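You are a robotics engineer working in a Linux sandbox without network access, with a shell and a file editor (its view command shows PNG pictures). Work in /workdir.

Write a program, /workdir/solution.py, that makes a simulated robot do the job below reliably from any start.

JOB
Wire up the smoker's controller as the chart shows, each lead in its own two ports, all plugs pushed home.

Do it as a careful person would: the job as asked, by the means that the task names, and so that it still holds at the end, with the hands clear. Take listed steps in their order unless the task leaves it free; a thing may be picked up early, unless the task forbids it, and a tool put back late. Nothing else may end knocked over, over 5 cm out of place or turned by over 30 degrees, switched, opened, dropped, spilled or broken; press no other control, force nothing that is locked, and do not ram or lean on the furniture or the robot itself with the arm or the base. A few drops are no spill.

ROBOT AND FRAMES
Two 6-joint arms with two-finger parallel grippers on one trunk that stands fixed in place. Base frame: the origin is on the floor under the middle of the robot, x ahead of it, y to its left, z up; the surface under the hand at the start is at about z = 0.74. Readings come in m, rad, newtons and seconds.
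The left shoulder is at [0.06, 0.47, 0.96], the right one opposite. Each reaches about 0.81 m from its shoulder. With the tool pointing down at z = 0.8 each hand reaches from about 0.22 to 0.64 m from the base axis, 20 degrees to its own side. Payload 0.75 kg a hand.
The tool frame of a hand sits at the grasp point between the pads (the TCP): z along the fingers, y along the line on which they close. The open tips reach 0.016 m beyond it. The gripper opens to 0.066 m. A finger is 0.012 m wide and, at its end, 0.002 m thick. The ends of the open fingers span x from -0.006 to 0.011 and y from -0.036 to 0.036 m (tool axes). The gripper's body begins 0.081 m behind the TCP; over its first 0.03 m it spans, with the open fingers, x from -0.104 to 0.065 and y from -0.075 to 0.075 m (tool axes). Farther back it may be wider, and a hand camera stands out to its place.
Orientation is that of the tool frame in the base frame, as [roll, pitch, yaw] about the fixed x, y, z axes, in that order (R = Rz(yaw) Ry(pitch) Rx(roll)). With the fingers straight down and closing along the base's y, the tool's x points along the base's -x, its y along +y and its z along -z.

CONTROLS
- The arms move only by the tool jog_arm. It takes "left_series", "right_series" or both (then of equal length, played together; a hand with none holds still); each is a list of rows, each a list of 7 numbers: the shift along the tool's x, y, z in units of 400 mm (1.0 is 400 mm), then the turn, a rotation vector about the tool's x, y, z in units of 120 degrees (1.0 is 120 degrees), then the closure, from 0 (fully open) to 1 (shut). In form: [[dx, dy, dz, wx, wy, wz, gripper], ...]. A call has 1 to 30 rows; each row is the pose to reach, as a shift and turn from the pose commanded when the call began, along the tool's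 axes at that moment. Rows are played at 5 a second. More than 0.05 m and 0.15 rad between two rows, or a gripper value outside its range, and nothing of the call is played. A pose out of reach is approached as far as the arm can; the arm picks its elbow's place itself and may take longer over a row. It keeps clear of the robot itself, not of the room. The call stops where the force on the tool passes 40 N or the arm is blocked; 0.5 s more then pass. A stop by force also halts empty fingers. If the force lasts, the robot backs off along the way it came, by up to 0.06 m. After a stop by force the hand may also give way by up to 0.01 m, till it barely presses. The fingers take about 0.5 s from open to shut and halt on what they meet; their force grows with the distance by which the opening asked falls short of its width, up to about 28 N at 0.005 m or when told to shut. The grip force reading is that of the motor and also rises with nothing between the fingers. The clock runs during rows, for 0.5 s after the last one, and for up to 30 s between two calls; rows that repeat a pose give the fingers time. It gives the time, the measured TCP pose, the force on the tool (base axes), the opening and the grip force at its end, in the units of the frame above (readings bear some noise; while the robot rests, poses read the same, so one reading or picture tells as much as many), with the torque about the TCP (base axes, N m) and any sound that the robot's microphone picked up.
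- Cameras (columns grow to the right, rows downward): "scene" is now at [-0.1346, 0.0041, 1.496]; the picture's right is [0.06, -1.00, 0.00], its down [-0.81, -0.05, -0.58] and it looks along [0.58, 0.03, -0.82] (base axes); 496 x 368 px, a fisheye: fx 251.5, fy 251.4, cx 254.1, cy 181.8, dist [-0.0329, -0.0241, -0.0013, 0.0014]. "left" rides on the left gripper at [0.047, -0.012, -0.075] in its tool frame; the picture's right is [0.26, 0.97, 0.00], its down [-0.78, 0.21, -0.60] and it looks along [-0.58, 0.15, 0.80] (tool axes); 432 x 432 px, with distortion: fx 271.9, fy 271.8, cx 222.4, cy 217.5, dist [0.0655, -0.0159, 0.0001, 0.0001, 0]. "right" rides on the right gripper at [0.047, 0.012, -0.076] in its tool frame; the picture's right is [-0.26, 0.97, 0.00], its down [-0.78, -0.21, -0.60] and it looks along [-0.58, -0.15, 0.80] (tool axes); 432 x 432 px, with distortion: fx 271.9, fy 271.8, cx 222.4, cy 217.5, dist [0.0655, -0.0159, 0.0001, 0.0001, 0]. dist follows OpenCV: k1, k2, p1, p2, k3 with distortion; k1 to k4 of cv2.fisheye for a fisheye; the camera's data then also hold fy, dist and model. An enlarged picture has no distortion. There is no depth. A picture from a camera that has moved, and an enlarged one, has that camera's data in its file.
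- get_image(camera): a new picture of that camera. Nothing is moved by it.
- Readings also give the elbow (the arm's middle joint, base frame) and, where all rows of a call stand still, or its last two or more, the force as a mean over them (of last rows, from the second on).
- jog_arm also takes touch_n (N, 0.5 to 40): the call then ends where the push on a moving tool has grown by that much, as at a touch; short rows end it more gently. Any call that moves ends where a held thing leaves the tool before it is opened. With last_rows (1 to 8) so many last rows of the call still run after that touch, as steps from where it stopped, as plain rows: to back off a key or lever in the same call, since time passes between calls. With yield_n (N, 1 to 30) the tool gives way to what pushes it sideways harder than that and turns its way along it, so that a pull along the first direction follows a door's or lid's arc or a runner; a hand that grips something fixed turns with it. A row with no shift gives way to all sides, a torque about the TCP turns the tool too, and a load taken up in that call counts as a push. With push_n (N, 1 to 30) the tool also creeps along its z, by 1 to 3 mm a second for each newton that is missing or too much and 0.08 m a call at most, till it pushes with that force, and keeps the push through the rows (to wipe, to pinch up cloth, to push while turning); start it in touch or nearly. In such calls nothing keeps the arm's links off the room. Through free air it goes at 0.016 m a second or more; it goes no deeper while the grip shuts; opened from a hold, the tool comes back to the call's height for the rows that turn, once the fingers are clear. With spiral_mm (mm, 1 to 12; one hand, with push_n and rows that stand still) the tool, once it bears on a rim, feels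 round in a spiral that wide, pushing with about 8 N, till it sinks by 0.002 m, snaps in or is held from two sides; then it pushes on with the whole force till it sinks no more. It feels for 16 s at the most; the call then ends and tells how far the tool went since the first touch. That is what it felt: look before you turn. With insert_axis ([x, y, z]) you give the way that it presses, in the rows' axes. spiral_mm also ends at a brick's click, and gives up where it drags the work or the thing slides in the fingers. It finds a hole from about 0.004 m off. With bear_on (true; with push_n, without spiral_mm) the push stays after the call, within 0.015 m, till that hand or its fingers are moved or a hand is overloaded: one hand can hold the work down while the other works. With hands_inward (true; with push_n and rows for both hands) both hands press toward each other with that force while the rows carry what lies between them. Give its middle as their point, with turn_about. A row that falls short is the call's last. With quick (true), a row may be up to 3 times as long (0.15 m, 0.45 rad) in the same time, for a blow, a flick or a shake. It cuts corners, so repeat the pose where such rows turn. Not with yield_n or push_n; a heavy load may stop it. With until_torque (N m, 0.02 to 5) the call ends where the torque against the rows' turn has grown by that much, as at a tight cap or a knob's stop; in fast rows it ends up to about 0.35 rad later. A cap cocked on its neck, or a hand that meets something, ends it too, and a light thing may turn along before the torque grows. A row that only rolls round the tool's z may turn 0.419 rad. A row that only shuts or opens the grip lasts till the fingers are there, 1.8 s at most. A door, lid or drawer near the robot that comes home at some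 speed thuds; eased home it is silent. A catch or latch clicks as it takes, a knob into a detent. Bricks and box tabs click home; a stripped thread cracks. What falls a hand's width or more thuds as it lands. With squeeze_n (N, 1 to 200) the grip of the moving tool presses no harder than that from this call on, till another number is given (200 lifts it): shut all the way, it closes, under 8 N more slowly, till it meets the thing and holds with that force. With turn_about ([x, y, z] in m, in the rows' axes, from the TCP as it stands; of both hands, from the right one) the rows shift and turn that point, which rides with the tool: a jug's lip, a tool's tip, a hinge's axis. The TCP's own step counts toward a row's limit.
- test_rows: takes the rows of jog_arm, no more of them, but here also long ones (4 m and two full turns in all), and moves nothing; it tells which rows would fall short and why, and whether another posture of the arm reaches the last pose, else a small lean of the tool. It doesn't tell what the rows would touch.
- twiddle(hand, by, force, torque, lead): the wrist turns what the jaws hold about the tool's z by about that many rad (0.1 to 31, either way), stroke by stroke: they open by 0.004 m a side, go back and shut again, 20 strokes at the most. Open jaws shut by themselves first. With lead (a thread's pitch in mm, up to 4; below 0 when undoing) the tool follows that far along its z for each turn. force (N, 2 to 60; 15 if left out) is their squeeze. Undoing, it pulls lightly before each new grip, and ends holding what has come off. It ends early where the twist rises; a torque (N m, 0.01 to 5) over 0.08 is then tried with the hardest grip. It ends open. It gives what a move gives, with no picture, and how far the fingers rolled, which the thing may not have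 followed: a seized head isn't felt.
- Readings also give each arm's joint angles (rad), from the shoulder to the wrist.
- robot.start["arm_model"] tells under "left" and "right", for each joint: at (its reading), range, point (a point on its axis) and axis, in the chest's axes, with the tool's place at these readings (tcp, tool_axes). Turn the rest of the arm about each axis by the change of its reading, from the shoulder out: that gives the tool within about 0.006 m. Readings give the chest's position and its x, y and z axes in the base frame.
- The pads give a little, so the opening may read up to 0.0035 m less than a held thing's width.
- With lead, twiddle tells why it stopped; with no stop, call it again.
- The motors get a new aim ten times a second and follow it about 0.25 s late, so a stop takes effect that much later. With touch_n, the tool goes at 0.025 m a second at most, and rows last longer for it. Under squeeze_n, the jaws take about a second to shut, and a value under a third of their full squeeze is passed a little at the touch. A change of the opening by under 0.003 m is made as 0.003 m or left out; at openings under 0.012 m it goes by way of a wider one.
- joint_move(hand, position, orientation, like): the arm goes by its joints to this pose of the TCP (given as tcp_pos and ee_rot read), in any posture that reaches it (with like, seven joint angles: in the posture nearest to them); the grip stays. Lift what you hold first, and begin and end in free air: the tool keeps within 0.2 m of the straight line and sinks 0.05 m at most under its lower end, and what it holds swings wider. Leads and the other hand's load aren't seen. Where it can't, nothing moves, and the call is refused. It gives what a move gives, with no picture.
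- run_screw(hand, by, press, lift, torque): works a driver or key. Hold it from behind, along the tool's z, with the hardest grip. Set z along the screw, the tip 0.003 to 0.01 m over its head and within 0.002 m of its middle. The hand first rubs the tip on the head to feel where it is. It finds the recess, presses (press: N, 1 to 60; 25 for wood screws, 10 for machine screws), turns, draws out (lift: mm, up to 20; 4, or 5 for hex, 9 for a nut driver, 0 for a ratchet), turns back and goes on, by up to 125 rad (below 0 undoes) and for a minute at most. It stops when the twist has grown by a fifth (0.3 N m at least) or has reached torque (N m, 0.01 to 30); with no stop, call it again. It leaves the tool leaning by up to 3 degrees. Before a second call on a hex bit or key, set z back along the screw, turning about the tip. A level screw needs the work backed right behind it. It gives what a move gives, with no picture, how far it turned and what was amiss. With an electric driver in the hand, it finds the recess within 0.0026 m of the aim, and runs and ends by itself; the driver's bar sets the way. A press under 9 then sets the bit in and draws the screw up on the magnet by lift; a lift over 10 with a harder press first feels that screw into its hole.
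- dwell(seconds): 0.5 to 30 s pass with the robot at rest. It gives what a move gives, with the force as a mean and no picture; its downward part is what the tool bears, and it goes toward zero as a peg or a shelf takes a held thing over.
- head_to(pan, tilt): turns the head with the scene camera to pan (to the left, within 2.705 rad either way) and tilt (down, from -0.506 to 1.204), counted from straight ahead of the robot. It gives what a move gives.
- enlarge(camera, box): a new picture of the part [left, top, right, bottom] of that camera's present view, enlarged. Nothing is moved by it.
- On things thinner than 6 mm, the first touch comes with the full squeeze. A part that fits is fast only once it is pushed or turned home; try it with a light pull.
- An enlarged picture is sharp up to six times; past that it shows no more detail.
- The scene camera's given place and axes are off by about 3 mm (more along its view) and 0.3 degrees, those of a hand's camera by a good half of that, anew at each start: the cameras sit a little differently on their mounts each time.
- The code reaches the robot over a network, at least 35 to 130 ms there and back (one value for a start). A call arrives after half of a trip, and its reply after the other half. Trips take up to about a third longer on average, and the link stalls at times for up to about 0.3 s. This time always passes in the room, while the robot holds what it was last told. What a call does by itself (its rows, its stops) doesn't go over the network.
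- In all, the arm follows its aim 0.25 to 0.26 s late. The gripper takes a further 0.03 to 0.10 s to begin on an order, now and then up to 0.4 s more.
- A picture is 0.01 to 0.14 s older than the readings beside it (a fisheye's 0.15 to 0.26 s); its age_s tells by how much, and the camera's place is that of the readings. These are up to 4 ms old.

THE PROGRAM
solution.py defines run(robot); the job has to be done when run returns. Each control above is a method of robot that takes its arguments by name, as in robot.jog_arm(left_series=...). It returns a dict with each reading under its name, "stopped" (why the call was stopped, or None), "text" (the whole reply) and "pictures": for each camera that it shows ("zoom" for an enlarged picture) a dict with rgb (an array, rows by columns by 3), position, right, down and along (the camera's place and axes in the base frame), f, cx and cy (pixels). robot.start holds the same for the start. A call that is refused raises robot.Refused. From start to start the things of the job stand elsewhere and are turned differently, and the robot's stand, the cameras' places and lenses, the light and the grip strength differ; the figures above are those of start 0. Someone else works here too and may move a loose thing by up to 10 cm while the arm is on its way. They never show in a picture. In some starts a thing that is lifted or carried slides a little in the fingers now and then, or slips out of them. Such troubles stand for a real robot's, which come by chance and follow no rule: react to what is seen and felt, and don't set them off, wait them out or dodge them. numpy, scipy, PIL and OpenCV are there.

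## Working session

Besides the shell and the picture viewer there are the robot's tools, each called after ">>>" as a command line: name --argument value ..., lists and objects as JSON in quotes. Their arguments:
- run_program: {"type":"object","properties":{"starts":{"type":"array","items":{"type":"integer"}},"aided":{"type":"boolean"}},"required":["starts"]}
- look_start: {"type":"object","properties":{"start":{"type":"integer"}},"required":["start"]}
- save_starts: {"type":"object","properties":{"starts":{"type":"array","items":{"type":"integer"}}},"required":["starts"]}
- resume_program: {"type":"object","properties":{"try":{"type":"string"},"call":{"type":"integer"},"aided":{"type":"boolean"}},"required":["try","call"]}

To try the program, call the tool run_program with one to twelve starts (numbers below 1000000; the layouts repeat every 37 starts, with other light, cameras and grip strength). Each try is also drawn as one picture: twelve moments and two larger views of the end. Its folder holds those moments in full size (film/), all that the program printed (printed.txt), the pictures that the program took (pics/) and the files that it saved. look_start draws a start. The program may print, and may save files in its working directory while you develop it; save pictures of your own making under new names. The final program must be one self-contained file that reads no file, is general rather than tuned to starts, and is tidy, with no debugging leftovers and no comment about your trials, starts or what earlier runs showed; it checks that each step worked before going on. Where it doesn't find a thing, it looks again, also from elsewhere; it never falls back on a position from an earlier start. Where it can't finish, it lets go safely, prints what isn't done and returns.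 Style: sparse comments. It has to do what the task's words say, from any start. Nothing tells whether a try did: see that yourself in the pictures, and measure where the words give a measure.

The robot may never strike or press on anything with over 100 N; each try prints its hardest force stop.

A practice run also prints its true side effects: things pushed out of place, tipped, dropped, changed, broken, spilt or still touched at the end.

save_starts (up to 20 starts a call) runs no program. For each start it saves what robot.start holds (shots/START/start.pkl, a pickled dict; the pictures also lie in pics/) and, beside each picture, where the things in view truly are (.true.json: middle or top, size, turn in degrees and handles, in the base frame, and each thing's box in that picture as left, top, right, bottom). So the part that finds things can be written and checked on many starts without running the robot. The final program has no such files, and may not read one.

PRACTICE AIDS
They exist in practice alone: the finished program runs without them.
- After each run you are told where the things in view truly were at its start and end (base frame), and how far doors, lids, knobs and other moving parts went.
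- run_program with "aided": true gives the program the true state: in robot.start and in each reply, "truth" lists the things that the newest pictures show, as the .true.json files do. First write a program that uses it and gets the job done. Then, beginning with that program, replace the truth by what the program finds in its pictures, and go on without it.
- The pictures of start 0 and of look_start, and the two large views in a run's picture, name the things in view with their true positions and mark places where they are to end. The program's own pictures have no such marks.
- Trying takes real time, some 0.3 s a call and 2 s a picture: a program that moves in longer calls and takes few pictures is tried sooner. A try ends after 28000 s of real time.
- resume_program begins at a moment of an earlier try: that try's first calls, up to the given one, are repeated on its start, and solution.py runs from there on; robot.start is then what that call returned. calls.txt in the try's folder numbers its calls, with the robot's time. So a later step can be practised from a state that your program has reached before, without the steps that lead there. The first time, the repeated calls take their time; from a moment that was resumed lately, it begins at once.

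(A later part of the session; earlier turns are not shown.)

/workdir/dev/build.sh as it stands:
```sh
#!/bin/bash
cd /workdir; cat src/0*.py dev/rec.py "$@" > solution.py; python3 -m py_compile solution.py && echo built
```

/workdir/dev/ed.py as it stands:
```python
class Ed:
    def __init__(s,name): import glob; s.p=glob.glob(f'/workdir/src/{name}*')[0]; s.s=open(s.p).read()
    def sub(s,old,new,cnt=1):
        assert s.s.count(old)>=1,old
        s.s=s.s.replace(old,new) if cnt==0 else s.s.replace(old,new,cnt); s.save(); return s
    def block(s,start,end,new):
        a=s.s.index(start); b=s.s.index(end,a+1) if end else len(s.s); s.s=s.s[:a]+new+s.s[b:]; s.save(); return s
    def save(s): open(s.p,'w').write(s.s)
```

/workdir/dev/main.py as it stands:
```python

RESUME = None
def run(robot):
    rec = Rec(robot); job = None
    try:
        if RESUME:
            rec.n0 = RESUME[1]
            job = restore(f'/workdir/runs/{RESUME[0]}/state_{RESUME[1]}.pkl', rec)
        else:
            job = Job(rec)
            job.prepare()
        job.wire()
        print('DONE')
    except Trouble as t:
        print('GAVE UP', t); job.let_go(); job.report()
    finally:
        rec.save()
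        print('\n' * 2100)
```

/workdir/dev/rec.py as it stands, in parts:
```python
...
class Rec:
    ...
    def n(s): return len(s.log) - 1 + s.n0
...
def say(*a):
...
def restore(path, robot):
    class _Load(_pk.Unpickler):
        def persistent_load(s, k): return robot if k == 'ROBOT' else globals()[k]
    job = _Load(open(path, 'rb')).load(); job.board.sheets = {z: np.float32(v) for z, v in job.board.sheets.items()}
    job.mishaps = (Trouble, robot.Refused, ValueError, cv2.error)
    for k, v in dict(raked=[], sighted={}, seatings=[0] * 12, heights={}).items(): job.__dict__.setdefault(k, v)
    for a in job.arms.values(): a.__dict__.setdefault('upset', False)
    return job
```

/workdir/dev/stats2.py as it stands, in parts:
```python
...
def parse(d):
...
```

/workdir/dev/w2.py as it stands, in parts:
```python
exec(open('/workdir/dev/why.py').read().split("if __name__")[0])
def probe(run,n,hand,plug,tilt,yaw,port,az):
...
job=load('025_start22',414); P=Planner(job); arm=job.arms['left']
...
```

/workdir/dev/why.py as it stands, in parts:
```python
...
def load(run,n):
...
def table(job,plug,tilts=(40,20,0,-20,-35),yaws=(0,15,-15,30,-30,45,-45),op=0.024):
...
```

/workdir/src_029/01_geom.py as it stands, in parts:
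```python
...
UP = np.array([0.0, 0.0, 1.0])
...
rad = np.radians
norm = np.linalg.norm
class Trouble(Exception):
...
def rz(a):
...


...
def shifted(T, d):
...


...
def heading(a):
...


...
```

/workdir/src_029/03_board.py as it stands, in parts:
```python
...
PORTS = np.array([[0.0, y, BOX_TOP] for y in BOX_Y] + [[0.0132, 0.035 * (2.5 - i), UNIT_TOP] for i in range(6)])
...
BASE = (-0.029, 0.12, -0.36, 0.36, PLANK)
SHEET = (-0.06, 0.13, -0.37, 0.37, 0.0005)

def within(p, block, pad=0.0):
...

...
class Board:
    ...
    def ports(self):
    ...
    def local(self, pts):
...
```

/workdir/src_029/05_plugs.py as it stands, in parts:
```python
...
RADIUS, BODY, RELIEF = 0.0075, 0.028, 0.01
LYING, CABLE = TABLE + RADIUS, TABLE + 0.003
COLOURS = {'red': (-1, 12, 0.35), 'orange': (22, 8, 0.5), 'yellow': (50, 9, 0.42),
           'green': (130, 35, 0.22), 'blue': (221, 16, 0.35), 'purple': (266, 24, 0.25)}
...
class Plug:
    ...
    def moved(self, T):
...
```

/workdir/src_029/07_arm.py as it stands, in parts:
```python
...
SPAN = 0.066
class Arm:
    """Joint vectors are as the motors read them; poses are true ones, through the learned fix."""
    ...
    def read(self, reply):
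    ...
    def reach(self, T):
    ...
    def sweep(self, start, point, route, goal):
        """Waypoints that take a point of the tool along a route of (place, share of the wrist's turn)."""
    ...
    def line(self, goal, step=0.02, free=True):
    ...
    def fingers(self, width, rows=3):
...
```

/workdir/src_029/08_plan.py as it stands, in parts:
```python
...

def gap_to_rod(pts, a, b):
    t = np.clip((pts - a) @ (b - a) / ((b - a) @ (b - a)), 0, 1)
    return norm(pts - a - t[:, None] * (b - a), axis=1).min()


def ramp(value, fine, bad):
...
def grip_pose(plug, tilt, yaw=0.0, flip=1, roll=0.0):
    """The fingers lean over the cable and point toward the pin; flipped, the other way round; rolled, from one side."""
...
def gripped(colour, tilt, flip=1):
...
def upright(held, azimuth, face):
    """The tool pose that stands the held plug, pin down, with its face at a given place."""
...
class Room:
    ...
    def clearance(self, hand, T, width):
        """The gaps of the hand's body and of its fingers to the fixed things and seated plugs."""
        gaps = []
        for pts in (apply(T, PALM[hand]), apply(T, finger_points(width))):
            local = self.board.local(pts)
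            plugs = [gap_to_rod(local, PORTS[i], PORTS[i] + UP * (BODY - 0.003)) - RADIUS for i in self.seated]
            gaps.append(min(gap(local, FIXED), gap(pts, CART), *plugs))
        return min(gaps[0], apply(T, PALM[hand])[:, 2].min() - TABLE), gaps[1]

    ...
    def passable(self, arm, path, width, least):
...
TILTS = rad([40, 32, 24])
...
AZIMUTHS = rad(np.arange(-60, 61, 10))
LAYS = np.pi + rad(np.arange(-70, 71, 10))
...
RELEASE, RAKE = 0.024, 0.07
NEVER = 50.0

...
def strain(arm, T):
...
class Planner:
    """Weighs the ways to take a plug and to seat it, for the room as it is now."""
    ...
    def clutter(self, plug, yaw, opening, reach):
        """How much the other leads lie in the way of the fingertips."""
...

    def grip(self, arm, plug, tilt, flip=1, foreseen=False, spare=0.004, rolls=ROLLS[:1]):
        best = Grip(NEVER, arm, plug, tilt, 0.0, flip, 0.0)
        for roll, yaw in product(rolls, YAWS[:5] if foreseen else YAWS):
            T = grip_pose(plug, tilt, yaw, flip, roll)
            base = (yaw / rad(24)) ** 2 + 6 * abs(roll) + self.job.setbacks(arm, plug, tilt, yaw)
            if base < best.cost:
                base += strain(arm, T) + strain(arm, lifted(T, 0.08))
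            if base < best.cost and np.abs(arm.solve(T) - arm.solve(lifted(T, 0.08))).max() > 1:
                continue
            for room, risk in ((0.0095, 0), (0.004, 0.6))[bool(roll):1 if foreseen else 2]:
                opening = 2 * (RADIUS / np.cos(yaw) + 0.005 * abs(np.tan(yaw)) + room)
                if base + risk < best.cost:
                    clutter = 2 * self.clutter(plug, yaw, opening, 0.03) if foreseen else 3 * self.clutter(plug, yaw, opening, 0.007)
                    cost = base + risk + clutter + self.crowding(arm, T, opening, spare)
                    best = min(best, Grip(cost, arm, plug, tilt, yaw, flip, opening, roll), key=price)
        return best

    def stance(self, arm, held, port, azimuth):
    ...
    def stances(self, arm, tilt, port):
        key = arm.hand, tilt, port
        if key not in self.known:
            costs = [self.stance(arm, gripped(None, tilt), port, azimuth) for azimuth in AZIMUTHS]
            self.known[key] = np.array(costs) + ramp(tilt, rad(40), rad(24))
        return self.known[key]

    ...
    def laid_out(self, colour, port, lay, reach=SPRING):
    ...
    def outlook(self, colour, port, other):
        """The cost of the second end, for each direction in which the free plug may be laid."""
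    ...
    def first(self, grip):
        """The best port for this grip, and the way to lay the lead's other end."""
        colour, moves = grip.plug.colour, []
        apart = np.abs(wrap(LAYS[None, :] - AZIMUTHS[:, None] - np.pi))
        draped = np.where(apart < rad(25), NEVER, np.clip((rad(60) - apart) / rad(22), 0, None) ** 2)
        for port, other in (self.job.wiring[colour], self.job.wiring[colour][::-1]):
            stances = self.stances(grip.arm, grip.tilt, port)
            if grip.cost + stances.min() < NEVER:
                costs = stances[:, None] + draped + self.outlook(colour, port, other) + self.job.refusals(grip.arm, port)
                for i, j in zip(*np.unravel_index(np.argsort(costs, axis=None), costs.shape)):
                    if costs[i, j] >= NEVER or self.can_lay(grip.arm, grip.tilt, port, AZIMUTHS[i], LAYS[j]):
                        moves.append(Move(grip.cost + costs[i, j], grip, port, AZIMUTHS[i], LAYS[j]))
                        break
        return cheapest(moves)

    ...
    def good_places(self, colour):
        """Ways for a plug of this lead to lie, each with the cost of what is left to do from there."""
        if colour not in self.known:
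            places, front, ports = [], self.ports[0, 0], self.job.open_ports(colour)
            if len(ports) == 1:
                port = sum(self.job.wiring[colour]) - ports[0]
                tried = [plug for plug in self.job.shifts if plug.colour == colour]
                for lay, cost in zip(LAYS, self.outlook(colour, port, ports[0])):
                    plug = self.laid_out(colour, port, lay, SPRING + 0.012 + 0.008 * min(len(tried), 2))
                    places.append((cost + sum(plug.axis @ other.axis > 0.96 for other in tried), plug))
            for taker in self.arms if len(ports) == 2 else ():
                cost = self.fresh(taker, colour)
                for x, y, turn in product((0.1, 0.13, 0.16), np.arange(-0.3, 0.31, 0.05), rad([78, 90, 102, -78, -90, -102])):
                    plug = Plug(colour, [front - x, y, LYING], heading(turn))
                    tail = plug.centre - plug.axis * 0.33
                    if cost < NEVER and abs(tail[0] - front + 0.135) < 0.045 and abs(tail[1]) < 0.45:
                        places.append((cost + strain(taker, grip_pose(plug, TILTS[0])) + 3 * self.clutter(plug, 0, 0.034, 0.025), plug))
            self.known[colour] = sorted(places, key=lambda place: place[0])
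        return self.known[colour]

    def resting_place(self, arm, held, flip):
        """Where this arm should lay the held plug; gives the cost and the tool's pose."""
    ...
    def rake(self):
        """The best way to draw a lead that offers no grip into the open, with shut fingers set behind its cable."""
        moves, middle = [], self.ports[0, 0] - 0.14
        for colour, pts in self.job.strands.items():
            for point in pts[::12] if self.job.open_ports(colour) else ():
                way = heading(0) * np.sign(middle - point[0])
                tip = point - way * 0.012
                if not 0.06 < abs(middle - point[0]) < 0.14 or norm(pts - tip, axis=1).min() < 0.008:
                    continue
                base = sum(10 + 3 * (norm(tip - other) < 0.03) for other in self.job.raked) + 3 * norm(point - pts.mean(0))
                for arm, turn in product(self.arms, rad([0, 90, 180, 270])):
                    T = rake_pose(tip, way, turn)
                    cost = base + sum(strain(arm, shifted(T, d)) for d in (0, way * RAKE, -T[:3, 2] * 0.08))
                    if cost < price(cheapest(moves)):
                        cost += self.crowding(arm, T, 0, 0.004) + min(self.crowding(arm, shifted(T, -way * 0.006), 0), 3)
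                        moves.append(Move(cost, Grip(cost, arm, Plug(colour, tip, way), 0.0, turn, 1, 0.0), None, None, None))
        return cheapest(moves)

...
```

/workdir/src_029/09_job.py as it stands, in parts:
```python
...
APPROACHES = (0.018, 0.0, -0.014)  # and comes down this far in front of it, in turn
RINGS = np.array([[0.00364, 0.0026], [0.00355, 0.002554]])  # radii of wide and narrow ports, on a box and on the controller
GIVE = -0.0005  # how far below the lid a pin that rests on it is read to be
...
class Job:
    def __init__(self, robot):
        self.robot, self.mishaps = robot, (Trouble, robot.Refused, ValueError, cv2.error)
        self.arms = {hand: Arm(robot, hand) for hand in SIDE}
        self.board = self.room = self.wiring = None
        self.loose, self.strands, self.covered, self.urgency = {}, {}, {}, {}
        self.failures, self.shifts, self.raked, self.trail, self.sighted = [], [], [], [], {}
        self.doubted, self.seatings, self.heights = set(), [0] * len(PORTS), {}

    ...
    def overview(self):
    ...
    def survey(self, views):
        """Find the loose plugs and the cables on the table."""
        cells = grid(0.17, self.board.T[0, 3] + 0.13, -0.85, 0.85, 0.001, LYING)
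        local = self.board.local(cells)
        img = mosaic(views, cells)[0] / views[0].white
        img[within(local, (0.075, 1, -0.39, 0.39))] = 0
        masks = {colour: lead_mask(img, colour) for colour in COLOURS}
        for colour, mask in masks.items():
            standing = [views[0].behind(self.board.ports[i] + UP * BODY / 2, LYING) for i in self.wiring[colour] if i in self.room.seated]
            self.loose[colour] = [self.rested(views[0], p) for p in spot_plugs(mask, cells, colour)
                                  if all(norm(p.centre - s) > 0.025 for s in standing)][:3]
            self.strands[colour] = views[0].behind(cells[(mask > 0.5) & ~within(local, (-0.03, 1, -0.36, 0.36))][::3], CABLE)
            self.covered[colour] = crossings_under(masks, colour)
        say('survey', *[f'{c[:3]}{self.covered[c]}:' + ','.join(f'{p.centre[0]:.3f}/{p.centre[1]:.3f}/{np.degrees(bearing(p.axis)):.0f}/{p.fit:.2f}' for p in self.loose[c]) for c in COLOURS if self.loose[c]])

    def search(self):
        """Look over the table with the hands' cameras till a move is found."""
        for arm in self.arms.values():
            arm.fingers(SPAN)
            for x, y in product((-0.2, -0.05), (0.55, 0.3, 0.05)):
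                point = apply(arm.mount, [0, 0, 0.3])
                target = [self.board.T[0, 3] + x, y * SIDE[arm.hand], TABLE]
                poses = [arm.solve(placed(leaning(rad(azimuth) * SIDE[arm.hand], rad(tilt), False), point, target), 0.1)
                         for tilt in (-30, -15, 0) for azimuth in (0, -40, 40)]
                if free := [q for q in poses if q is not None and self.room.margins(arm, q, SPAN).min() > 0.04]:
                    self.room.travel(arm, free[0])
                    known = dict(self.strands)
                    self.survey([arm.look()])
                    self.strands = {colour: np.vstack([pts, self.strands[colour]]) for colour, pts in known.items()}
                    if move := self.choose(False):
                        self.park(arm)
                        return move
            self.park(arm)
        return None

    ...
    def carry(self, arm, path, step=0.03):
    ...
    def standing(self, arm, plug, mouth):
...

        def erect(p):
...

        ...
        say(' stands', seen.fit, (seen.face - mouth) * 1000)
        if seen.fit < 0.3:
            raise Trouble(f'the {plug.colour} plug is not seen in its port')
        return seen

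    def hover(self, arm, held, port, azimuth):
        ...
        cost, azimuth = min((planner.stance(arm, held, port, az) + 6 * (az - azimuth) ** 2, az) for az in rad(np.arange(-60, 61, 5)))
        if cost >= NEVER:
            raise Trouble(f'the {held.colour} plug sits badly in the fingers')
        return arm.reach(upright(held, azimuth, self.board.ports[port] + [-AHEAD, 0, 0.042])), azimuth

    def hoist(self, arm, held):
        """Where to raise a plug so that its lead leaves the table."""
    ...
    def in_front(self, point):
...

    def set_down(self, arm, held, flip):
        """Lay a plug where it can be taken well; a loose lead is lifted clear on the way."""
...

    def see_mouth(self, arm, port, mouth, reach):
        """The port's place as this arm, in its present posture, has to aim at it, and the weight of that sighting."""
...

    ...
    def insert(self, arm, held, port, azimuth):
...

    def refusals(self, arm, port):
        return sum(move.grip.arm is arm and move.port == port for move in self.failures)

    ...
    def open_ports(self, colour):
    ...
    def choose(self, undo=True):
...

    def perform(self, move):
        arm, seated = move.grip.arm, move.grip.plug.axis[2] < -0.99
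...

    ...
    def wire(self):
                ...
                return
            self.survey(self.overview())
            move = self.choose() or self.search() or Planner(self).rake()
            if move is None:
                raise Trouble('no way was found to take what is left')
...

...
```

```bash
cd /workdir; cp -r src src_030; cat > /tmp/e.py <<'E'
import sys; sys.path.insert(0,'/workdir/dev')
from ed import Ed
Ed('03').sub("SHEET = (", "TABLETOP = (-0.275, 0.47, -0.65, 0.65)\nSHEET = (")
p=Ed('08')
p.sub('''def gap_to_rod(pts, a, b):
    t = np.clip((pts - a) @ (b - a) / ((b - a) @ (b - a)), 0, 1)
    return norm(pts - a - t[:, None] * (b - a), axis=1).min()''','''def gaps_to_rod(pts, a, b):
    t = np.clip((pts - a) @ (b - a) / ((b - a) @ (b - a)), 0, 1)
    return norm(pts - a - t[:, None] * (b - a), axis=1)''')
p.sub("gap_to_rod(local, PORTS[i], PORTS[i] + UP * (BODY - 0.003)) - RADIUS","gaps_to_rod(local, PORTS[i], PORTS[i] + UP * (BODY - 0.003)).min() - RADIUS")
p.sub('''    def grip(self, arm, plug, tilt, flip=1,''','''    def peril(self, colour, a, b):
        """The cost of letting a free plug slide along a stretch where it may knock another lead off the table."""
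        if ('brink', colour) not in self.known:
            loose = [pts for other, pts in self.job.strands.items() if other != colour and len(self.job.open_ports(other)) == 2]
            pts = np.vstack(loose + [np.ones((SPECK, 3)) * 9])
            self.known['brink', colour] = pts, np.clip((0.115 - self.job.brink(pts)) / 0.04, 0, 1)
        pts, weight = self.known['brink', colour]
        return 8 * np.sort(weight * np.clip((0.11 - gaps_to_rod(pts, a, b)) / 0.05, 0, 1))[-SPECK]

    def grip(self, arm, plug, tilt, flip=1,''')
p.sub("NEVER = 50.0","SPECK = 15  # fewer points than this are not taken for a piece of cable\nNEVER = 50.0")
p.sub('''            costs = [self.stance(arm, gripped(None, tilt), port, azimuth) for azimuth in AZIMUTHS]
            self.known[key] = np.array(costs) + ramp(tilt, rad(40), rad(24))
''','''            costs = np.array([self.stance(arm, gripped(None, tilt), port, azimuth) for azimuth in AZIMUTHS])
            isolated = np.convolve(costs < NEVER, [1, 0, 1], 'same') == 0
            self.known[key] = costs + 3 * isolated + ramp(tilt, rad(40), rad(24)) + self.job.refusals(arm, tilt, port)
''')
p.sub('''                costs = stances[:, None] + draped + self.outlook(colour, port, other) + self.job.refusals(grip.arm, port)
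''','''                perils = [self.peril(colour, *(self.laid_out(colour, port, lay, reach).centre for reach in (0.15, 0.3))) for lay in LAYS]
                costs = stances[:, None] + draped + self.outlook(colour, port, other) + perils
''')
p.sub('''                        places.append((cost + strain(taker, grip_pose(plug, TILTS[0])) + 3 * self.clutter(plug, 0, 0.034, 0.025), plug))
''','''                        risk = 3 * self.clutter(plug, 0, 0.034, 0.025) + self.peril(colour, plug.centre, tail)
                        places.append((cost + strain(taker, grip_pose(plug, TILTS[0])) + risk, plug))
''')
p.sub('''            for point in pts[::12] if self.job.open_ports(colour) else ():''','''            for point in pts[::12] if self.job.open_ports(colour) and len(pts) > 4 * SPECK else ():''')
p.sub('''                if not 0.06 < abs(middle - point[0]) < 0.14 or norm(pts - tip, axis=1).min() < 0.008:''','''                if not 0.06 < abs(middle - point[0]) < 0.14 or self.job.brink(tip) < 0.01 or norm(pts - tip, axis=1).min() < 0.008:''')
j=Ed('09')
j.sub('''        img[within(local, (0.075, 1, -0.39, 0.39))] = 0''','''        img[within(local, (0.075, 1, -0.39, 0.39)) | ~within(local, TABLETOP)] = 0''')
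j.sub('''    def search(self):
        """Look over the table with the hands' cameras till a move is found."""''','''    def brink(self, pts):
        """How far points lie from the table's front edge."""
        return self.board.local(pts)[..., 0] - TABLETOP[0]

    def search(self, colours):
        """Look over the table with the hands' cameras till a move with one of these leads is found."""''')
j.sub('''                    if move := self.choose(False):''','''                    self.loose = {colour: self.loose[colour] for colour in colours}
                    if move := self.choose(False):''')
j.sub("self.failures, self.shifts, self.raked, self.trail, self.sighted = [], [], [], [], {}","self.failures, self.shifts, self.raked, self.sought, self.trail, self.sighted = [], [], [], [], [], {}")
j.sub('''        if seen.fit < 0.3:
            raise Trouble(f'the {plug.colour} plug is not seen in its port')''','''        if seen.fit < 0.3 or norm((seen.face - mouth)[:2]) > 0.01:
            raise Trouble(f'the {plug.colour} plug is not seen in its port')''')
j.sub('''        if cost >= NEVER:
            raise Trouble(f'the {held.colour} plug sits badly''','''        if cost >= NEVER or held.axis[2] < 0.35 and port >= 6:  # the camera would see the dark lid edge-on
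            raise Trouble(f'the {held.colour} plug sits badly''')
j.block("    def set_down(self","    def see_mouth",'''    def move_to(self, arm, held, T, routes):
        for route in routes:
            path = arm.sweep(arm.q, held.centre, route, arm.reach(shifted(T, UP * 0.04)))
            if self.room.passable(arm, [arm.q] + path, arm.width, 0.008):
                self.carry(arm, path, 0.022)
                return arm.line(shifted(T, UP * 0.001), 0.01)
        raise Trouble(f'no way was found to move the {held.colour} plug')

    def set_down(self, arm, held, flip):
        """Lay a plug where it can be taken well; a loose lead is lifted clear, and let go only well on the table."""
        cost, T = Planner(self).resting_place(arm, held, flip)
        if cost >= NEVER:
            raise Trouble(f'no place was found for the {held.colour} plug')
        plug, here = held.moved(T), held.moved(arm.T).centre
        say(' set down', cost, plug.centre, plug.axis)
        if len(self.open_ports(held.colour)) == 1:
            middle = self.in_front((here + plug.centre) * [0.5, 0.5, 0] + UP * max(here[2], LYING + 0.05))
            self.move_to(arm, held, T, [[(middle + UP * lift, share)] for lift in (0, 0.04, 0.08) for share in (0.5, 0.1, 0.9)])
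        else:
            descents = [[(plug.centre - plug.axis * back * scale + UP * height, 1) for back, height in TRAILING] for scale in (1, 0.7)]
            for _ in range(3):
                self.move_to(arm, held, T, [[(self.hoist(arm, held), 0.6), *descent] for descent in descents])
                self.trail = []
                self.survey(self.overview())
                say(' brink', np.sort(self.brink(self.strands[held.colour]))[SPECK:SPECK + 1])
                if np.sum(self.brink(self.strands[held.colour]) < 0.065) < SPECK:
                    break
        arm.fingers(0.03)
        self.shifts.append(plug)

''')
j.sub("RINGS = np","TRAILING = ((0.26, 0.345), (0.22, 0.285), (0.09, 0.225), (0, 0.135))  # way back and height of a plug whose lead is laid behind it\nRINGS = np")
j.sub('''    def refusals(self, arm, port):
        return sum(move.grip.arm is arm and move.port == port for move in self.failures)''','''    def refusals(self, arm, tilt, port):
        return sum(0.7 + 0.7 * (move.grip.tilt == tilt) for move in self.failures if move.grip.arm is arm and move.port == port)''')
j.sub('''    def perform(self, move):''','''    def next_move(self):
        """Leads that the head cannot see may lie at the table's edge, so they are sought before another is begun."""
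        self.survey(self.overview())
        move = self.choose()
        unseen = [colour for colour, plugs in self.loose.items()
                  if self.open_ports(colour) and self.sought.count(colour) < 2 and all(plug.fit < 0.7 for plug in plugs)]
        if move and unseen and len(self.room.seated) % 2 == 0 and not self.doubted:
            self.sought += unseen
            say('seeking', *unseen)
            return self.search(unseen) or move
        return move or self.search(COLOURS) or Planner(self).rake()

    def perform(self, move):''')
j.sub('''            self.survey(self.overview())
            move = self.choose() or self.search() or Planner(self).rake()
''','''            move = self.next_move()
''')
E
python3 /tmp/e.py; sed -i 's/dict(raked=\[\], /dict(raked=[], sought=[], /' dev/rec.py; dev/build.sh dev/main.py; cat dev/load.py; cat dev/w2.py | head -30
```

```text
built
import sys, pickle, glob, time; sys.path.insert(0,'/workdir/dev')
from mont import mont
for _f in sorted(glob.glob('/workdir/src/0*.py')): exec(compile(open(_f).read(),_f,'exec'))
np.set_printoptions(precision=4,suppress=True,linewidth=170)
exec(open('/workdir/dev/rec.py').read())
def record(run): return pickle.load(open(glob.glob(f'/workdir/runs/{run}')[0]+'/log.pkl','rb'))
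class Feed:
    "serves the recorded reply number i to whatever is asked"
    def __init__(s,L): s.L=L; s.start=Rec.unpack(s,L[0][2]); s.i=0
    def __getattr__(s,n): return lambda **k: Rec.unpack(s,s.L[s.i][2])
def hand_view(job,i):
    L=job.robot.L; arm=job.arms[L[i][1]['camera']]
    j=max(k for k in range(i) if 'left_tcp_pos' in L[k][2]); arm.read(L[j][2]); job.robot.i=i
    return arm.look() if L[i][0]=='get_image' else arm.look(np.array([[0,0,0.]]))
def replay_board(run):
    L=record(run); rec=Rec(None,glob.glob(f'/workdir/runs/{run}')[0]+'/log.pkl',10**6); job=Job(rec); job.find_board()
    job.robot=Feed(L)
    for a in job.arms.values(): a.robot=job.robot
    return job,L
def old_board(s):
    L=record(f'011_start{s}'); wide=View(L[0]['pic']); white=white_point(wide.rgb)
    V=[View(e['pic']) for e in L]
    b=Board(spot_board(wide)[1],V[1:4])
    for v in V: v.white=white; v.T=v.given@b.camera_error
    return b,V,L
def harvested(pattern,kind):
    out=[]
    for f in sorted(glob.glob(f'/workdir/dev/h_{pattern}.pkl')):
        for e in pickle.load(open(f,'rb')):
            if e['kind']==kind:
                v=View.__new__(View); v.__dict__.update(e['view']); v.masks=None; e['view']=v; e['run']=f.split('h_')[1][:-4]
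                e['given']=Plug(*e['given']); e['seen']=e['seen'] and Plug(*e['seen']); out.append(e)
    return out
exec(open('/workdir/dev/why.py').read().split("if __name__")[0])
def probe(run,n,hand,plug,tilt,yaw,port,az):
    job=load(run,n); arm=job.arms[hand]; held=gripped(plug.colour,rad(tilt))
    T=shifted(grip_pose(plug,rad(tilt),rad(yaw)),UP*0.05); arm.q=arm.reach(T); arm.width=0.0137
    goal,azimuth=job.hover(arm,held,port,rad(az)); print(run,'q',arm.q,'goal',goal)
    anchor = job.board.ports[sum(job.wiring[held.colour]) - port] + UP * BODY / 2
    longest = max(norm(held.moved(arm.tool(goal)).centre - anchor), 0.25)
    def tethered(point): return anchor + (point - anchor) * min(1, longest / norm(point - anchor))
    here = held.moved(arm.T).centre; print('here-anchor',norm(here-anchor),longest, job.board.local(here))
    near = tethered(job.board.ports[port] + UP * 0.06 - heading(azimuth / 2) * 0.07)
    for height, share in ((0.13, 0.5), (0.16, 0.5), (0.13, 0.2), (0.16, 0.85), (0.2, 0.3), (0.2, 0.7)):
        turning = tethered(job.in_front((0.8 * here + 0.2 * near) * [1, 1, 0] + UP * (TABLE + height)))
        path = arm.sweep(arm.q, held.centre, [(turning, share), (near, 1)], goal)
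        print(height,share,'%.3f'%max(norm(held.moved(arm.tool(q)).centre - anchor) for q in path),np.round([job.room.margins(arm,q,arm.width).min()*1000 for q in path]))
probe('025_start13',540,'left',Plug('purple',[0.37,0.43,LYING],heading(rad(110))),32,-15,9,-10)
probe('025_start21',481,'right',Plug('yellow',[0.388,-0.256,LYING],heading(rad(-133))),32,15,3,0)
job=load('025_start22',414); P=Planner(job); arm=job.arms['left']
for held in (gripped('red',rad(24)),Plug('red',[0.0055,0.0007,0.0098],[np.cos(rad(22.3)),0.014,np.sin(rad(22.3))]),gripped('red',rad(32)),gripped('red',rad(40))):
    print([ (round(min(P.stance(arm,held,7,az),50),1), np.round(np.array(job.room.clearance('left',upright(held,az,job.board.ports[7]),RELEASE))*1000).tolist()) for az in AZIMUTHS[:9]])
```

```bash
cd /workdir; cat > dev/virt2.py <<'E'
"""order of moves from recorded first surveys; perception and contact are stubbed"""
exec(open('/workdir/dev/why.py').read().split("if __name__")[0])
def say(*a): pass
def mark(j): pass
def follow(s,path,step=0.04,free=True,hold=0): s.q=np.array(path[-1])
Arm.follow=follow; Arm.play=lambda s,*a,**k: None
def fingers(s,w,rows=3): s.closure=1-w/SPAN; s.width=max(w,0.0137)
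Arm.fingers=fingers
class V(Job):
    def survey(s,v): pass
    def overview(s): pass
    def inspect(s): pass
    def search(s,c): print(' [seek',*list(c)[:2],end=']'); return None
    def sight(s,arm,plug,spread): return Plug(plug.colour,plug.centre,plug.axis,1)
    def in_hand(s,arm,held): return held
    def insert(s,arm,held,port,az): arm.line(upright(held,az,s.board.ports[port])); s.trail=[]; arm.fingers(RELEASE); s.room.seated[port]=held.colour
    def perform(s,m):
        c=m.grip.plug.colour; P=Planner(s); per=0
        if m.lay is not None: per=P.peril(c,*(P.laid_out(c,m.port,m.lay,r).centre for r in (0.15,0.3)))
        if m.lay is not None or m.port is None: print(f" {m.grip.arm.hand[0]}-{c[:3]}{'S' if m.port is None else m.port}"+(f'/{np.degrees(m.lay-np.pi):.0f}' if m.lay else '')+f"({m.cost:.1f}{f' P{per:.1f}' if per>0.3 else ''})",end='')
        s.robot.n=0; s.strands[c]=np.zeros((0,3)); Job.perform(s,m);  s.covered={k:0 for k in s.covered}
        if m.port is None:
            p=gripped(c,m.grip.tilt,m.grip.flip).moved(m.grip.arm.T); p.fit=1; s.loose[c]=[p]
            if len(s.open_ports(c))==2: s.loose[c].append(Plug(c,p.centre-p.axis*0.33,-p.axis,1)); s.strands[c]=p.centre-p.axis*np.linspace(0,0.33,500)[:,None]
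        elif m.lay is not None: s.loose[c]=[Plug(c,(s.board.ports[m.port]+heading(m.lay)*.2)*[1,1,0]+UP*LYING,heading(m.lay),1)]
for run in sys.argv[1:]:
    run=run.replace('_','_start'); n=sorted(int(f.split('_')[-1][:-4]) for f in glob.glob(f'/workdir/runs/{run}/state_*'))
    job=load(run,n[0]); b=load(run,n[1]); job.loose,job.strands,job.covered=b.loose,b.strands,b.covered; job.__class__=V
    job.strands={c:p[within(job.board.local(p),TABLETOP)] for c,p in job.strands.items()}
    print('\n'+run[-2:],f'{job.board.T[0,3]:.2f}',*[f'{c[0]}{np.sort(job.brink(p))[SPECK]*100:.0f}' for c,p in job.strands.items() if len(p)>SPECK and np.sort(job.brink(p))[SPECK]<0.115],end=':')
    try: job.wire()
    except Trouble as t: print(' GAVE UP',t,end='')
    sys.stdout.flush()
E
(time python3 dev/virt2.py 030_{49..60} > /tmp/a.txt) 2>&1 | grep real & python3 dev/virt2.py 023_{74..85} > /tmp/b.txt; wait; cat /tmp/a.txt /tmp/b.txt
```

```text
real	5m4.124s

49 0.50 g4 b11 p4: r-gre11/0(1.9) r-blu5/30(0.8) l-yel8/40(2.7) l-pur2/-20(2.6) r-ora6/-20(1.3) l-red0/-40(1.4)
50 0.45 r11 g4 b8 p4: l-red0/-60(2.9) r-blu5/60(3.0) r-gre4/20(3.4) l-yel8/40(4.7) r-ora6/50(5.0) l-pur2/-20(4.1)
51 0.45 g5 p5: r-gre4/-10(3.2) r-blu5/40(0.7) l-yel8/20(2.0) r-ora6/40(2.8) l-red7/30(2.2) l-pur2/-20(2.2)
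52 0.50 r11 g2 b10 p10: r-gre11/0(1.7) r-blu5/40(0.7) l-red0/20(2.2) r-ora6/-30(1.6) l-pur2/-30(1.6) l-yel8/40(1.4)
53 0.45 r10 o11 g5 p4: r-gre4/20(2.1) r-blu5/30(2.0) l-red0/-50(2.2) r-ora6/40(2.8) l-yel8/40(2.2) l-pur2/40(3.9)
54 0.55 y5 g7 p10: r-gre4/20(0.9) r-blu5/40(0.7) l-red0/-20(3.1) r-yel3/20(4.5) r-ora6/-50(6.5 P3.1) l-purS(5.0) r-pur9/40(2.0)
55 0.51 g6 b6 p2: r-blu5/40(2.0) r-gre4/20(0.9) l-red0/-40(2.2) l-yel3/20(2.5) l-pur2/-20(2.0) r-oraS(3.5) l-ora1/20(0.5)
56 0.50 g10 b3 p10: r-blu5/40(2.0) r-gre4/20(0.9) l-red0/-40(2.0) l-yel8/40(2.3) l-pur2/-30(1.7) r-oraS(6.0) l-ora1/-20(0.5)
57 0.45 g4 b8 p6: [seek red] r-blu5/60(3.1) [seek red] l-pur2/-20(3.9) r-ora6/-40(0.9) l-yel8/0(3.8) r-gre4/20(4.1) [seek red orange] GAVE UP no way was found to take what is left
58 0.51 r11 g4 b11 p5: r-gre4/-10(1.0) r-blu5/40(0.7) l-yel8/40(3.8) l-pur2/40(3.8 P0.7) l-red0/-40(1.7) r-ora6/-40(1.3)
59 0.56 b10 p7: r-blu5/30(2.1) r-gre4/20(0.9) l-red0/30(3.5) l-pur2/40(4.5) l-yelS(3.5) r-yel3/-20(0.5) r-oraS(4.4) l-ora1/-40(1.5)
60 0.45 g5 p6: r-gre4/20(1.3) r-blu5/40(1.1) l-yel8/30(2.0) l-red7/20(3.2) l-pur2/-20(3.2) r-oraS(3.5) l-ora1/-20(0.7)
74 0.50 g6 b8 p6: l-pur2/-30(3.6)Traceback (most recent call last):
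  File "/workdir/src/09_job.py", line 660, in wire
    self.perform(move)
    ~~~~~~~~~~~~^^^^^^
  File "/workdir/dev/virt2.py", line 21, in perform
    s.robot.n=0; s.strands[c]=np.zeros((0,3)); Job.perform(s,m);  s.covered={k:0 for k in s.covered}
                                               ~~~~~~~~~~~^^^^^
  File "/workdir/src/09_job.py", line 610, in perform
    held = self.unplug(move.grip) if seated else self.grasp(move.grip)
                                                 ~~~~~~~~~~^^^^^^^^^^^
  File "/workdir/src/09_job.py", line 239, in grasp
    if arm.borne < TOUCH:
       ^^^^^^^^^
AttributeError: 'Arm' object has no attribute 'borne'

During handling of the above exception, another exception occurred:

Traceback (most recent call last):
  File "/workdir/dev/virt2.py", line 31, in <module>
    try: job.wire()
         ~~~~~~~~^^
  File "/workdir/src/09_job.py", line 661, in wire
    except self.mishaps as trouble:
TypeError: catching classes that do not inherit from BaseException is not allowed
```

```bash
cd /workdir; cat > dev/stats4.py <<'E'
import sys; sys.path.insert(0,'/workdir/dev')
from stats2 import *
PY=[0.31,0.235,0.16,-0.16,-0.235,-0.31]+[0.035*(2.5-i) for i in range(6)]
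R={}
for d in sorted(sum([glob.glob(f'/workdir/runs/{r}_start*') for r in sys.argv[1:]],[])):
    front,ev=parse(d)
    if not front: continue
    for m,b in zip(ev,ev[1:]):
        if m[0]+b[0]!='MS' or not m[1]['info'].startswith('lay') or 'Trying' in m[1]['info']: continue
        m=m[1]; ps=b[1].get(m['c'],[]); s=1 if m['hand']=='l' else -1
        if not ps: continue
        p=ps[0]; dx,dy=p[0]-front[0]-0.013*(int(m['port'])>5),p[1]-front[1]-PY[int(m['port'])]
        lay=np.degrees(np.arctan2(-dy,-dx))
        R.setdefault((m['a'][3]*s,m['info'].split()[1]),[]).append((round(lay*s-m['a'][3]*s),round(np.hypot(dx,dy)*100)))
for k in sorted(R):
    a=np.array(R[k]); print(k,len(a),'dev',np.percentile(a[:,0],[0,10,50,90,100]).round(),'radius',np.percentile(a[:,1],[0,10,50,90,100]).round())
E
python3 dev/stats4.py 021 022 023 025 030
```

```text
(-50, '45') 11 dev [-17. -12.   0.  15.  23.] radius [12. 14. 19. 21. 21.]
(-50, 'None') 8 dev [-25. -25.  -2.  10.  11.] radius [13. 13. 16. 24. 25.]
(-40, '45') 47 dev [-31. -17.  -1.  21.  33.] radius [10. 11. 17. 21. 24.]
(-40, 'None') 37 dev [-40. -24. -11.  16.  26.] radius [ 9. 13. 24. 25. 26.]
(-30, '45') 10 dev [-58. -43. -14.  -0.   6.] radius [12. 12. 19. 23. 28.]
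(-30, 'None') 14 dev [-24. -22.  -8.  31.  63.] radius [13. 18. 22. 25. 25.]
(-20, '45') 15 dev [-17. -16. -10.  -0.   4.] radius [12. 13. 18. 22. 23.]
(-20, 'None') 49 dev [-65. -20.  -4.   9.  41.] radius [10. 14. 22. 23. 28.]
(-10, '45') 2 dev [-2. -1.  3.  7.  8.] radius [14. 14. 16. 17. 17.]
(-10, 'None') 4 dev [-26. -24. -14.  23.  36.] radius [15. 17. 22. 24. 24.]
(0, '45') 1 dev [19. 19. 19. 19. 19.] radius [14. 14. 14. 14. 14.]
(0, 'None') 2 dev [6. 6. 7. 8. 8.] radius [23. 23. 24. 26. 26.]
(10, '45') 9 dev [ 3.  4. 15. 23. 29.] radius [10. 12. 14. 21. 21.]
(10, 'None') 10 dev [-7. -5.  4. 18. 21.] radius [10. 18. 22. 26. 26.]
(20, '45') 2 dev [12. 12. 14. 16. 17.] radius [12. 13. 16. 18. 19.]
(20, 'None') 6 dev [-6. -0. 18. 22. 27.] radius [12. 12. 18. 24. 27.]
(30, 'None') 23 dev [ 0.  8. 15. 23. 26.] radius [12. 12. 22. 25. 26.]
(40, 'None') 66 dev [-29.  -8.  11.  22.  31.] radius [ 9. 14. 23. 24. 26.]
(50, 'None') 6 dev [ 7.  8. 12. 22. 26.] radius [16. 16. 18. 22. 23.]
```

```bash
cd /workdir; cat > /tmp/e.py <<'E'
import sys; sys.path.insert(0,'/workdir/dev')
from ed import Ed
p=Ed('08')
p.sub('''def gaps_to_rod(pts, a, b):
    t = np.clip((pts - a) @ (b - a) / ((b - a) @ (b - a)), 0, 1)
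    return norm(pts - a - t[:, None] * (b - a), axis=1)''','''def gap_to_rod(pts, a, b):
    t = np.clip((pts - a) @ (b - a) / ((b - a) @ (b - a)), 0, 1)
    return norm(pts - a - t[:, None] * (b - a), axis=1).min()''')
p.sub("gaps_to_rod(local, PORTS[i], PORTS[i] + UP * (BODY - 0.003)).min() - RADIUS","gap_to_rod(local, PORTS[i], PORTS[i] + UP * (BODY - 0.003)) - RADIUS")
p.block("    def peril(","    def grip(self",'''    def peril(self, colour, origin, way, reach):
        """The cost of laying a lead out where its free plug, which may kick, could knock another off the table."""
        if ('brink', colour) not in self.known:
            loose = [pts for other, pts in self.job.strands.items() if other != colour and len(self.job.open_ports(other)) == 2]
            pts = np.vstack(loose + [np.ones((SPECK, 3)) * 9])
            self.known['brink', colour] = pts, np.clip((0.115 - self.job.brink(pts)) / 0.04, 0, 1)
        pts, weight = self.known['brink', colour]
        ahead, aside = ((pts - origin) @ rz(way))[:, :2].T
        astray = np.clip((rad(45) - np.abs(np.arctan2(aside, ahead))) / rad(25), 0, 1)
        return 8 * np.sort(weight * astray * np.clip((reach - np.hypot(ahead, aside)) / 0.05, 0, 1))[-SPECK]

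''')
p.sub("[self.peril(colour, *(self.laid_out(colour, port, lay, reach).centre for reach in (0.15, 0.3))) for lay in LAYS]","[self.peril(colour, self.ports[port], lay, 0.34) for lay in LAYS]")
p.sub("self.peril(colour, plug.centre, tail)","self.peril(colour, plug.centre, turn + np.pi, 0.38)")
E
python3 /tmp/e.py; sed -i 's/per=P.peril(c,.*$/per=P.peril(c,s.board.ports[m.port],m.lay,0.34)/; s/job.__class__=V$/job.__class__=V; job.mishaps=(Trouble,)\n    for a in job.arms.values(): a.borne=0/' dev/virt2.py; grep -n "def rz" -A3 src/01_geom.py; (time python3 dev/virt2.py 030_{49..60} > /tmp/a.txt) 2>&1 | grep real & python3 dev/virt2.py 023_{74..85} > /tmp/b.txt; wait; cat /tmp/a.txt /tmp/b.txt
```

```text
39:def rz(a):
40-    c, s = np.cos(a), np.sin(a)
41-    return np.array([[c, -s, 0], [s, c, 0], [0, 0, 1]])
42-
real	4m47.314s

49 0.50 g4 b11 p4: r-gre4/-10(2.1 P1.1) r-blu5/30(0.8) l-yel8/40(3.4 P0.6) l-pur2/-20(2.6) r-ora6/-20(1.3) l-red0/-40(1.4)
50 0.45 r11 g4 b8 p4: r-blu5/60(4.8 P1.8) r-gre4/20(3.4) l-red7/40(3.7 P0.5) l-yelS(4.5) r-yel3/20(1.9) l-pur2/-20(5.1) r-ora6/-30(2.0)
51 0.45 g5 p5: r-gre4/-10(3.2) r-blu5/40(0.7) l-yel8/20(2.0) r-ora6/40(2.8) l-red7/30(2.2) l-pur2/-20(2.2)
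52 0.50 r11 g2 b10 p10: l-red0/20(2.2) r-ora6/-30(1.6) l-pur2/-30(1.6) r-gre11/-10(1.9) r-blu5/40(0.7) l-yel8/40(1.4)
53 0.45 r10 o11 g5 p4: r-gre4/20(2.1) r-blu5/30(2.0) l-red0/-60(3.9 P1.0) l-yel8/40(4.2) l-pur2/-30(5.0) r-ora6/-40(0.9)
54 0.55 y5 g7 p10: r-gre4/20(0.9) r-blu5/40(0.7) l-red0/-20(3.2) r-yel3/20(4.5) l-purS(6.7) r-ora6/-40(2.5) r-pur9/40(2.0)
55 0.51 g6 b6 p2: r-blu5/50(2.2) r-gre4/20(0.9) l-yel3/20(2.5) l-pur2/-20(3.0) l-red0/-40(1.9) r-oraS(3.5) l-ora1/20(0.5)
56 0.50 g10 b3 p10: r-blu5/40(2.0) r-gre4/20(0.9) l-red0/-40(2.0) l-yel8/40(2.3) l-pur2/-30(1.7) r-oraS(6.0) l-ora1/-20(0.5)
57 0.45 g4 b8 p6: [seek red] l-pur2/-20(3.9) [seek red] r-ora6/-40(0.9) r-blu10/-40(2.9) l-yel8/-40(4.4) r-gre4/20(4.1) [seek red orange] GAVE UP no way was found to take what is left
58 0.51 r11 g4 b11 p5: r-gre4/-20(1.1) r-blu5/40(0.7) l-yel8/40(3.8) l-pur2/40(3.8 P0.7) l-red0/-40(1.7) r-ora6/-40(1.3)
59 0.56 b10 p7: r-blu5/30(2.1) r-gre4/20(0.9) l-red0/30(3.5) l-pur2/40(4.5) l-yelS(3.5) r-yel3/-20(0.5) r-oraS(4.4) l-ora1/-40(1.5)
60 0.45 g5 p6: r-gre4/20(1.3) r-blu5/40(1.1) l-yel8/30(2.0) l-red7/30(3.6) l-pur2/-20(3.2) r-oraS(3.5) l-ora1/-20(0.7)
74 0.50 g6 b8 p6: l-pur2/-30(3.6) r-ora6/-30(1.1) l-red0/-40(1.3) r-blu10/-30(3.3) r-gre4/-20(0.9) l-yel8/40(1.4)
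75 0.51 y9 g5 p8: r-gre4/20(0.9) r-blu5/40(0.7) l-yel8/40(1.9) l-pur2/-30(2.8) r-ora6/-30(0.9) l-red0/-40(1.0)
76 0.50 r11 g5: r-gre4/20(0.9) r-blu5/40(0.7) l-red0/-30(2.1) l-pur2/-20(2.6) l-yel8/30(2.8) r-oraS(3.5) l-ora1/-20(0.5)
77 0.51 r11 g3 b9: r-gre4/30(0.9) r-blu5/40(0.7) l-red0/-40(2.0) r-ora6/-30(2.0) l-pur2/-40(1.8) l-yel8/40(1.2)
78 0.50 y7 b5 p7: r-blu5/40(2.0) r-gre4/20(0.9) l-yel8/30(2.9) l-pur2/-20(2.6) l-red0/-40(1.7) r-ora6/-30(3.1)
79 0.50 r11 g3 b10 p3: r-gre4/-30(1.5) r-blu5/40(0.7) l-yel8/50(2.8) l-pur2/40(3.3) l-red0/-40(1.7) r-oraS(3.6) l-ora1/-20(0.5)
80 0.45 r10 g4 b8 p8: r-blu5/40(2.0) l-red0/10(2.4) r-ora6/-40(1.9) l-pur2/-40(1.8) r-gre4/20(4.4) l-yel8/40(1.2)
81 0.45 y10 g4 b4 p7: r-gre4/50(5.0 P0.3) r-blu5/40(0.9) l-yel8/30(1.8) r-ora6/40(3.1) l-pur2/40(2.9) l-red0/-40(0.4)
82 0.45 g4 p4: r-gre4/20(2.4) r-blu5/40(0.7) l-yel8/30(2.5) l-red7/40(3.1) l-pur2/-20(3.1) r-ora6/-30(1.8)
83 0.50 r10 g5 p4: r-gre4/20(0.9) r-blu5/40(1.1) l-yel8/40(2.4 P0.4) l-pur2/-30(4.7 P1.4) l-red0/-40(1.7) r-oraS(3.5) l-ora1/-20(0.5)
84 0.50 y10 g4 b8 p5: l-red0/-60(5.9) l-pur2/0(3.6 P0.8) r-ora6/-20(2.6 P0.7) r-blu10/-30(3.9 P0.6) r-gre4/20(0.9) l-yel8/40(1.0)
85 0.55 y10 g4 p4: r-gre4/20(0.9) r-blu5/40(1.3) r-yel3/20(2.6) l-red0/-60(3.6 P5.8) l-pur2/40(2.7) r-oraS(4.5) l-ora1/-40(1.5)
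```

```bash
cd /workdir; sed -i 's/return 8 \* np.sort(weight/return 12 * np.sort(weight/' src/08_plan.py; dev/build.sh dev/main.py; grep -n "^RESUME" solution.py
```

```text
built
2018:RESUME = None
```

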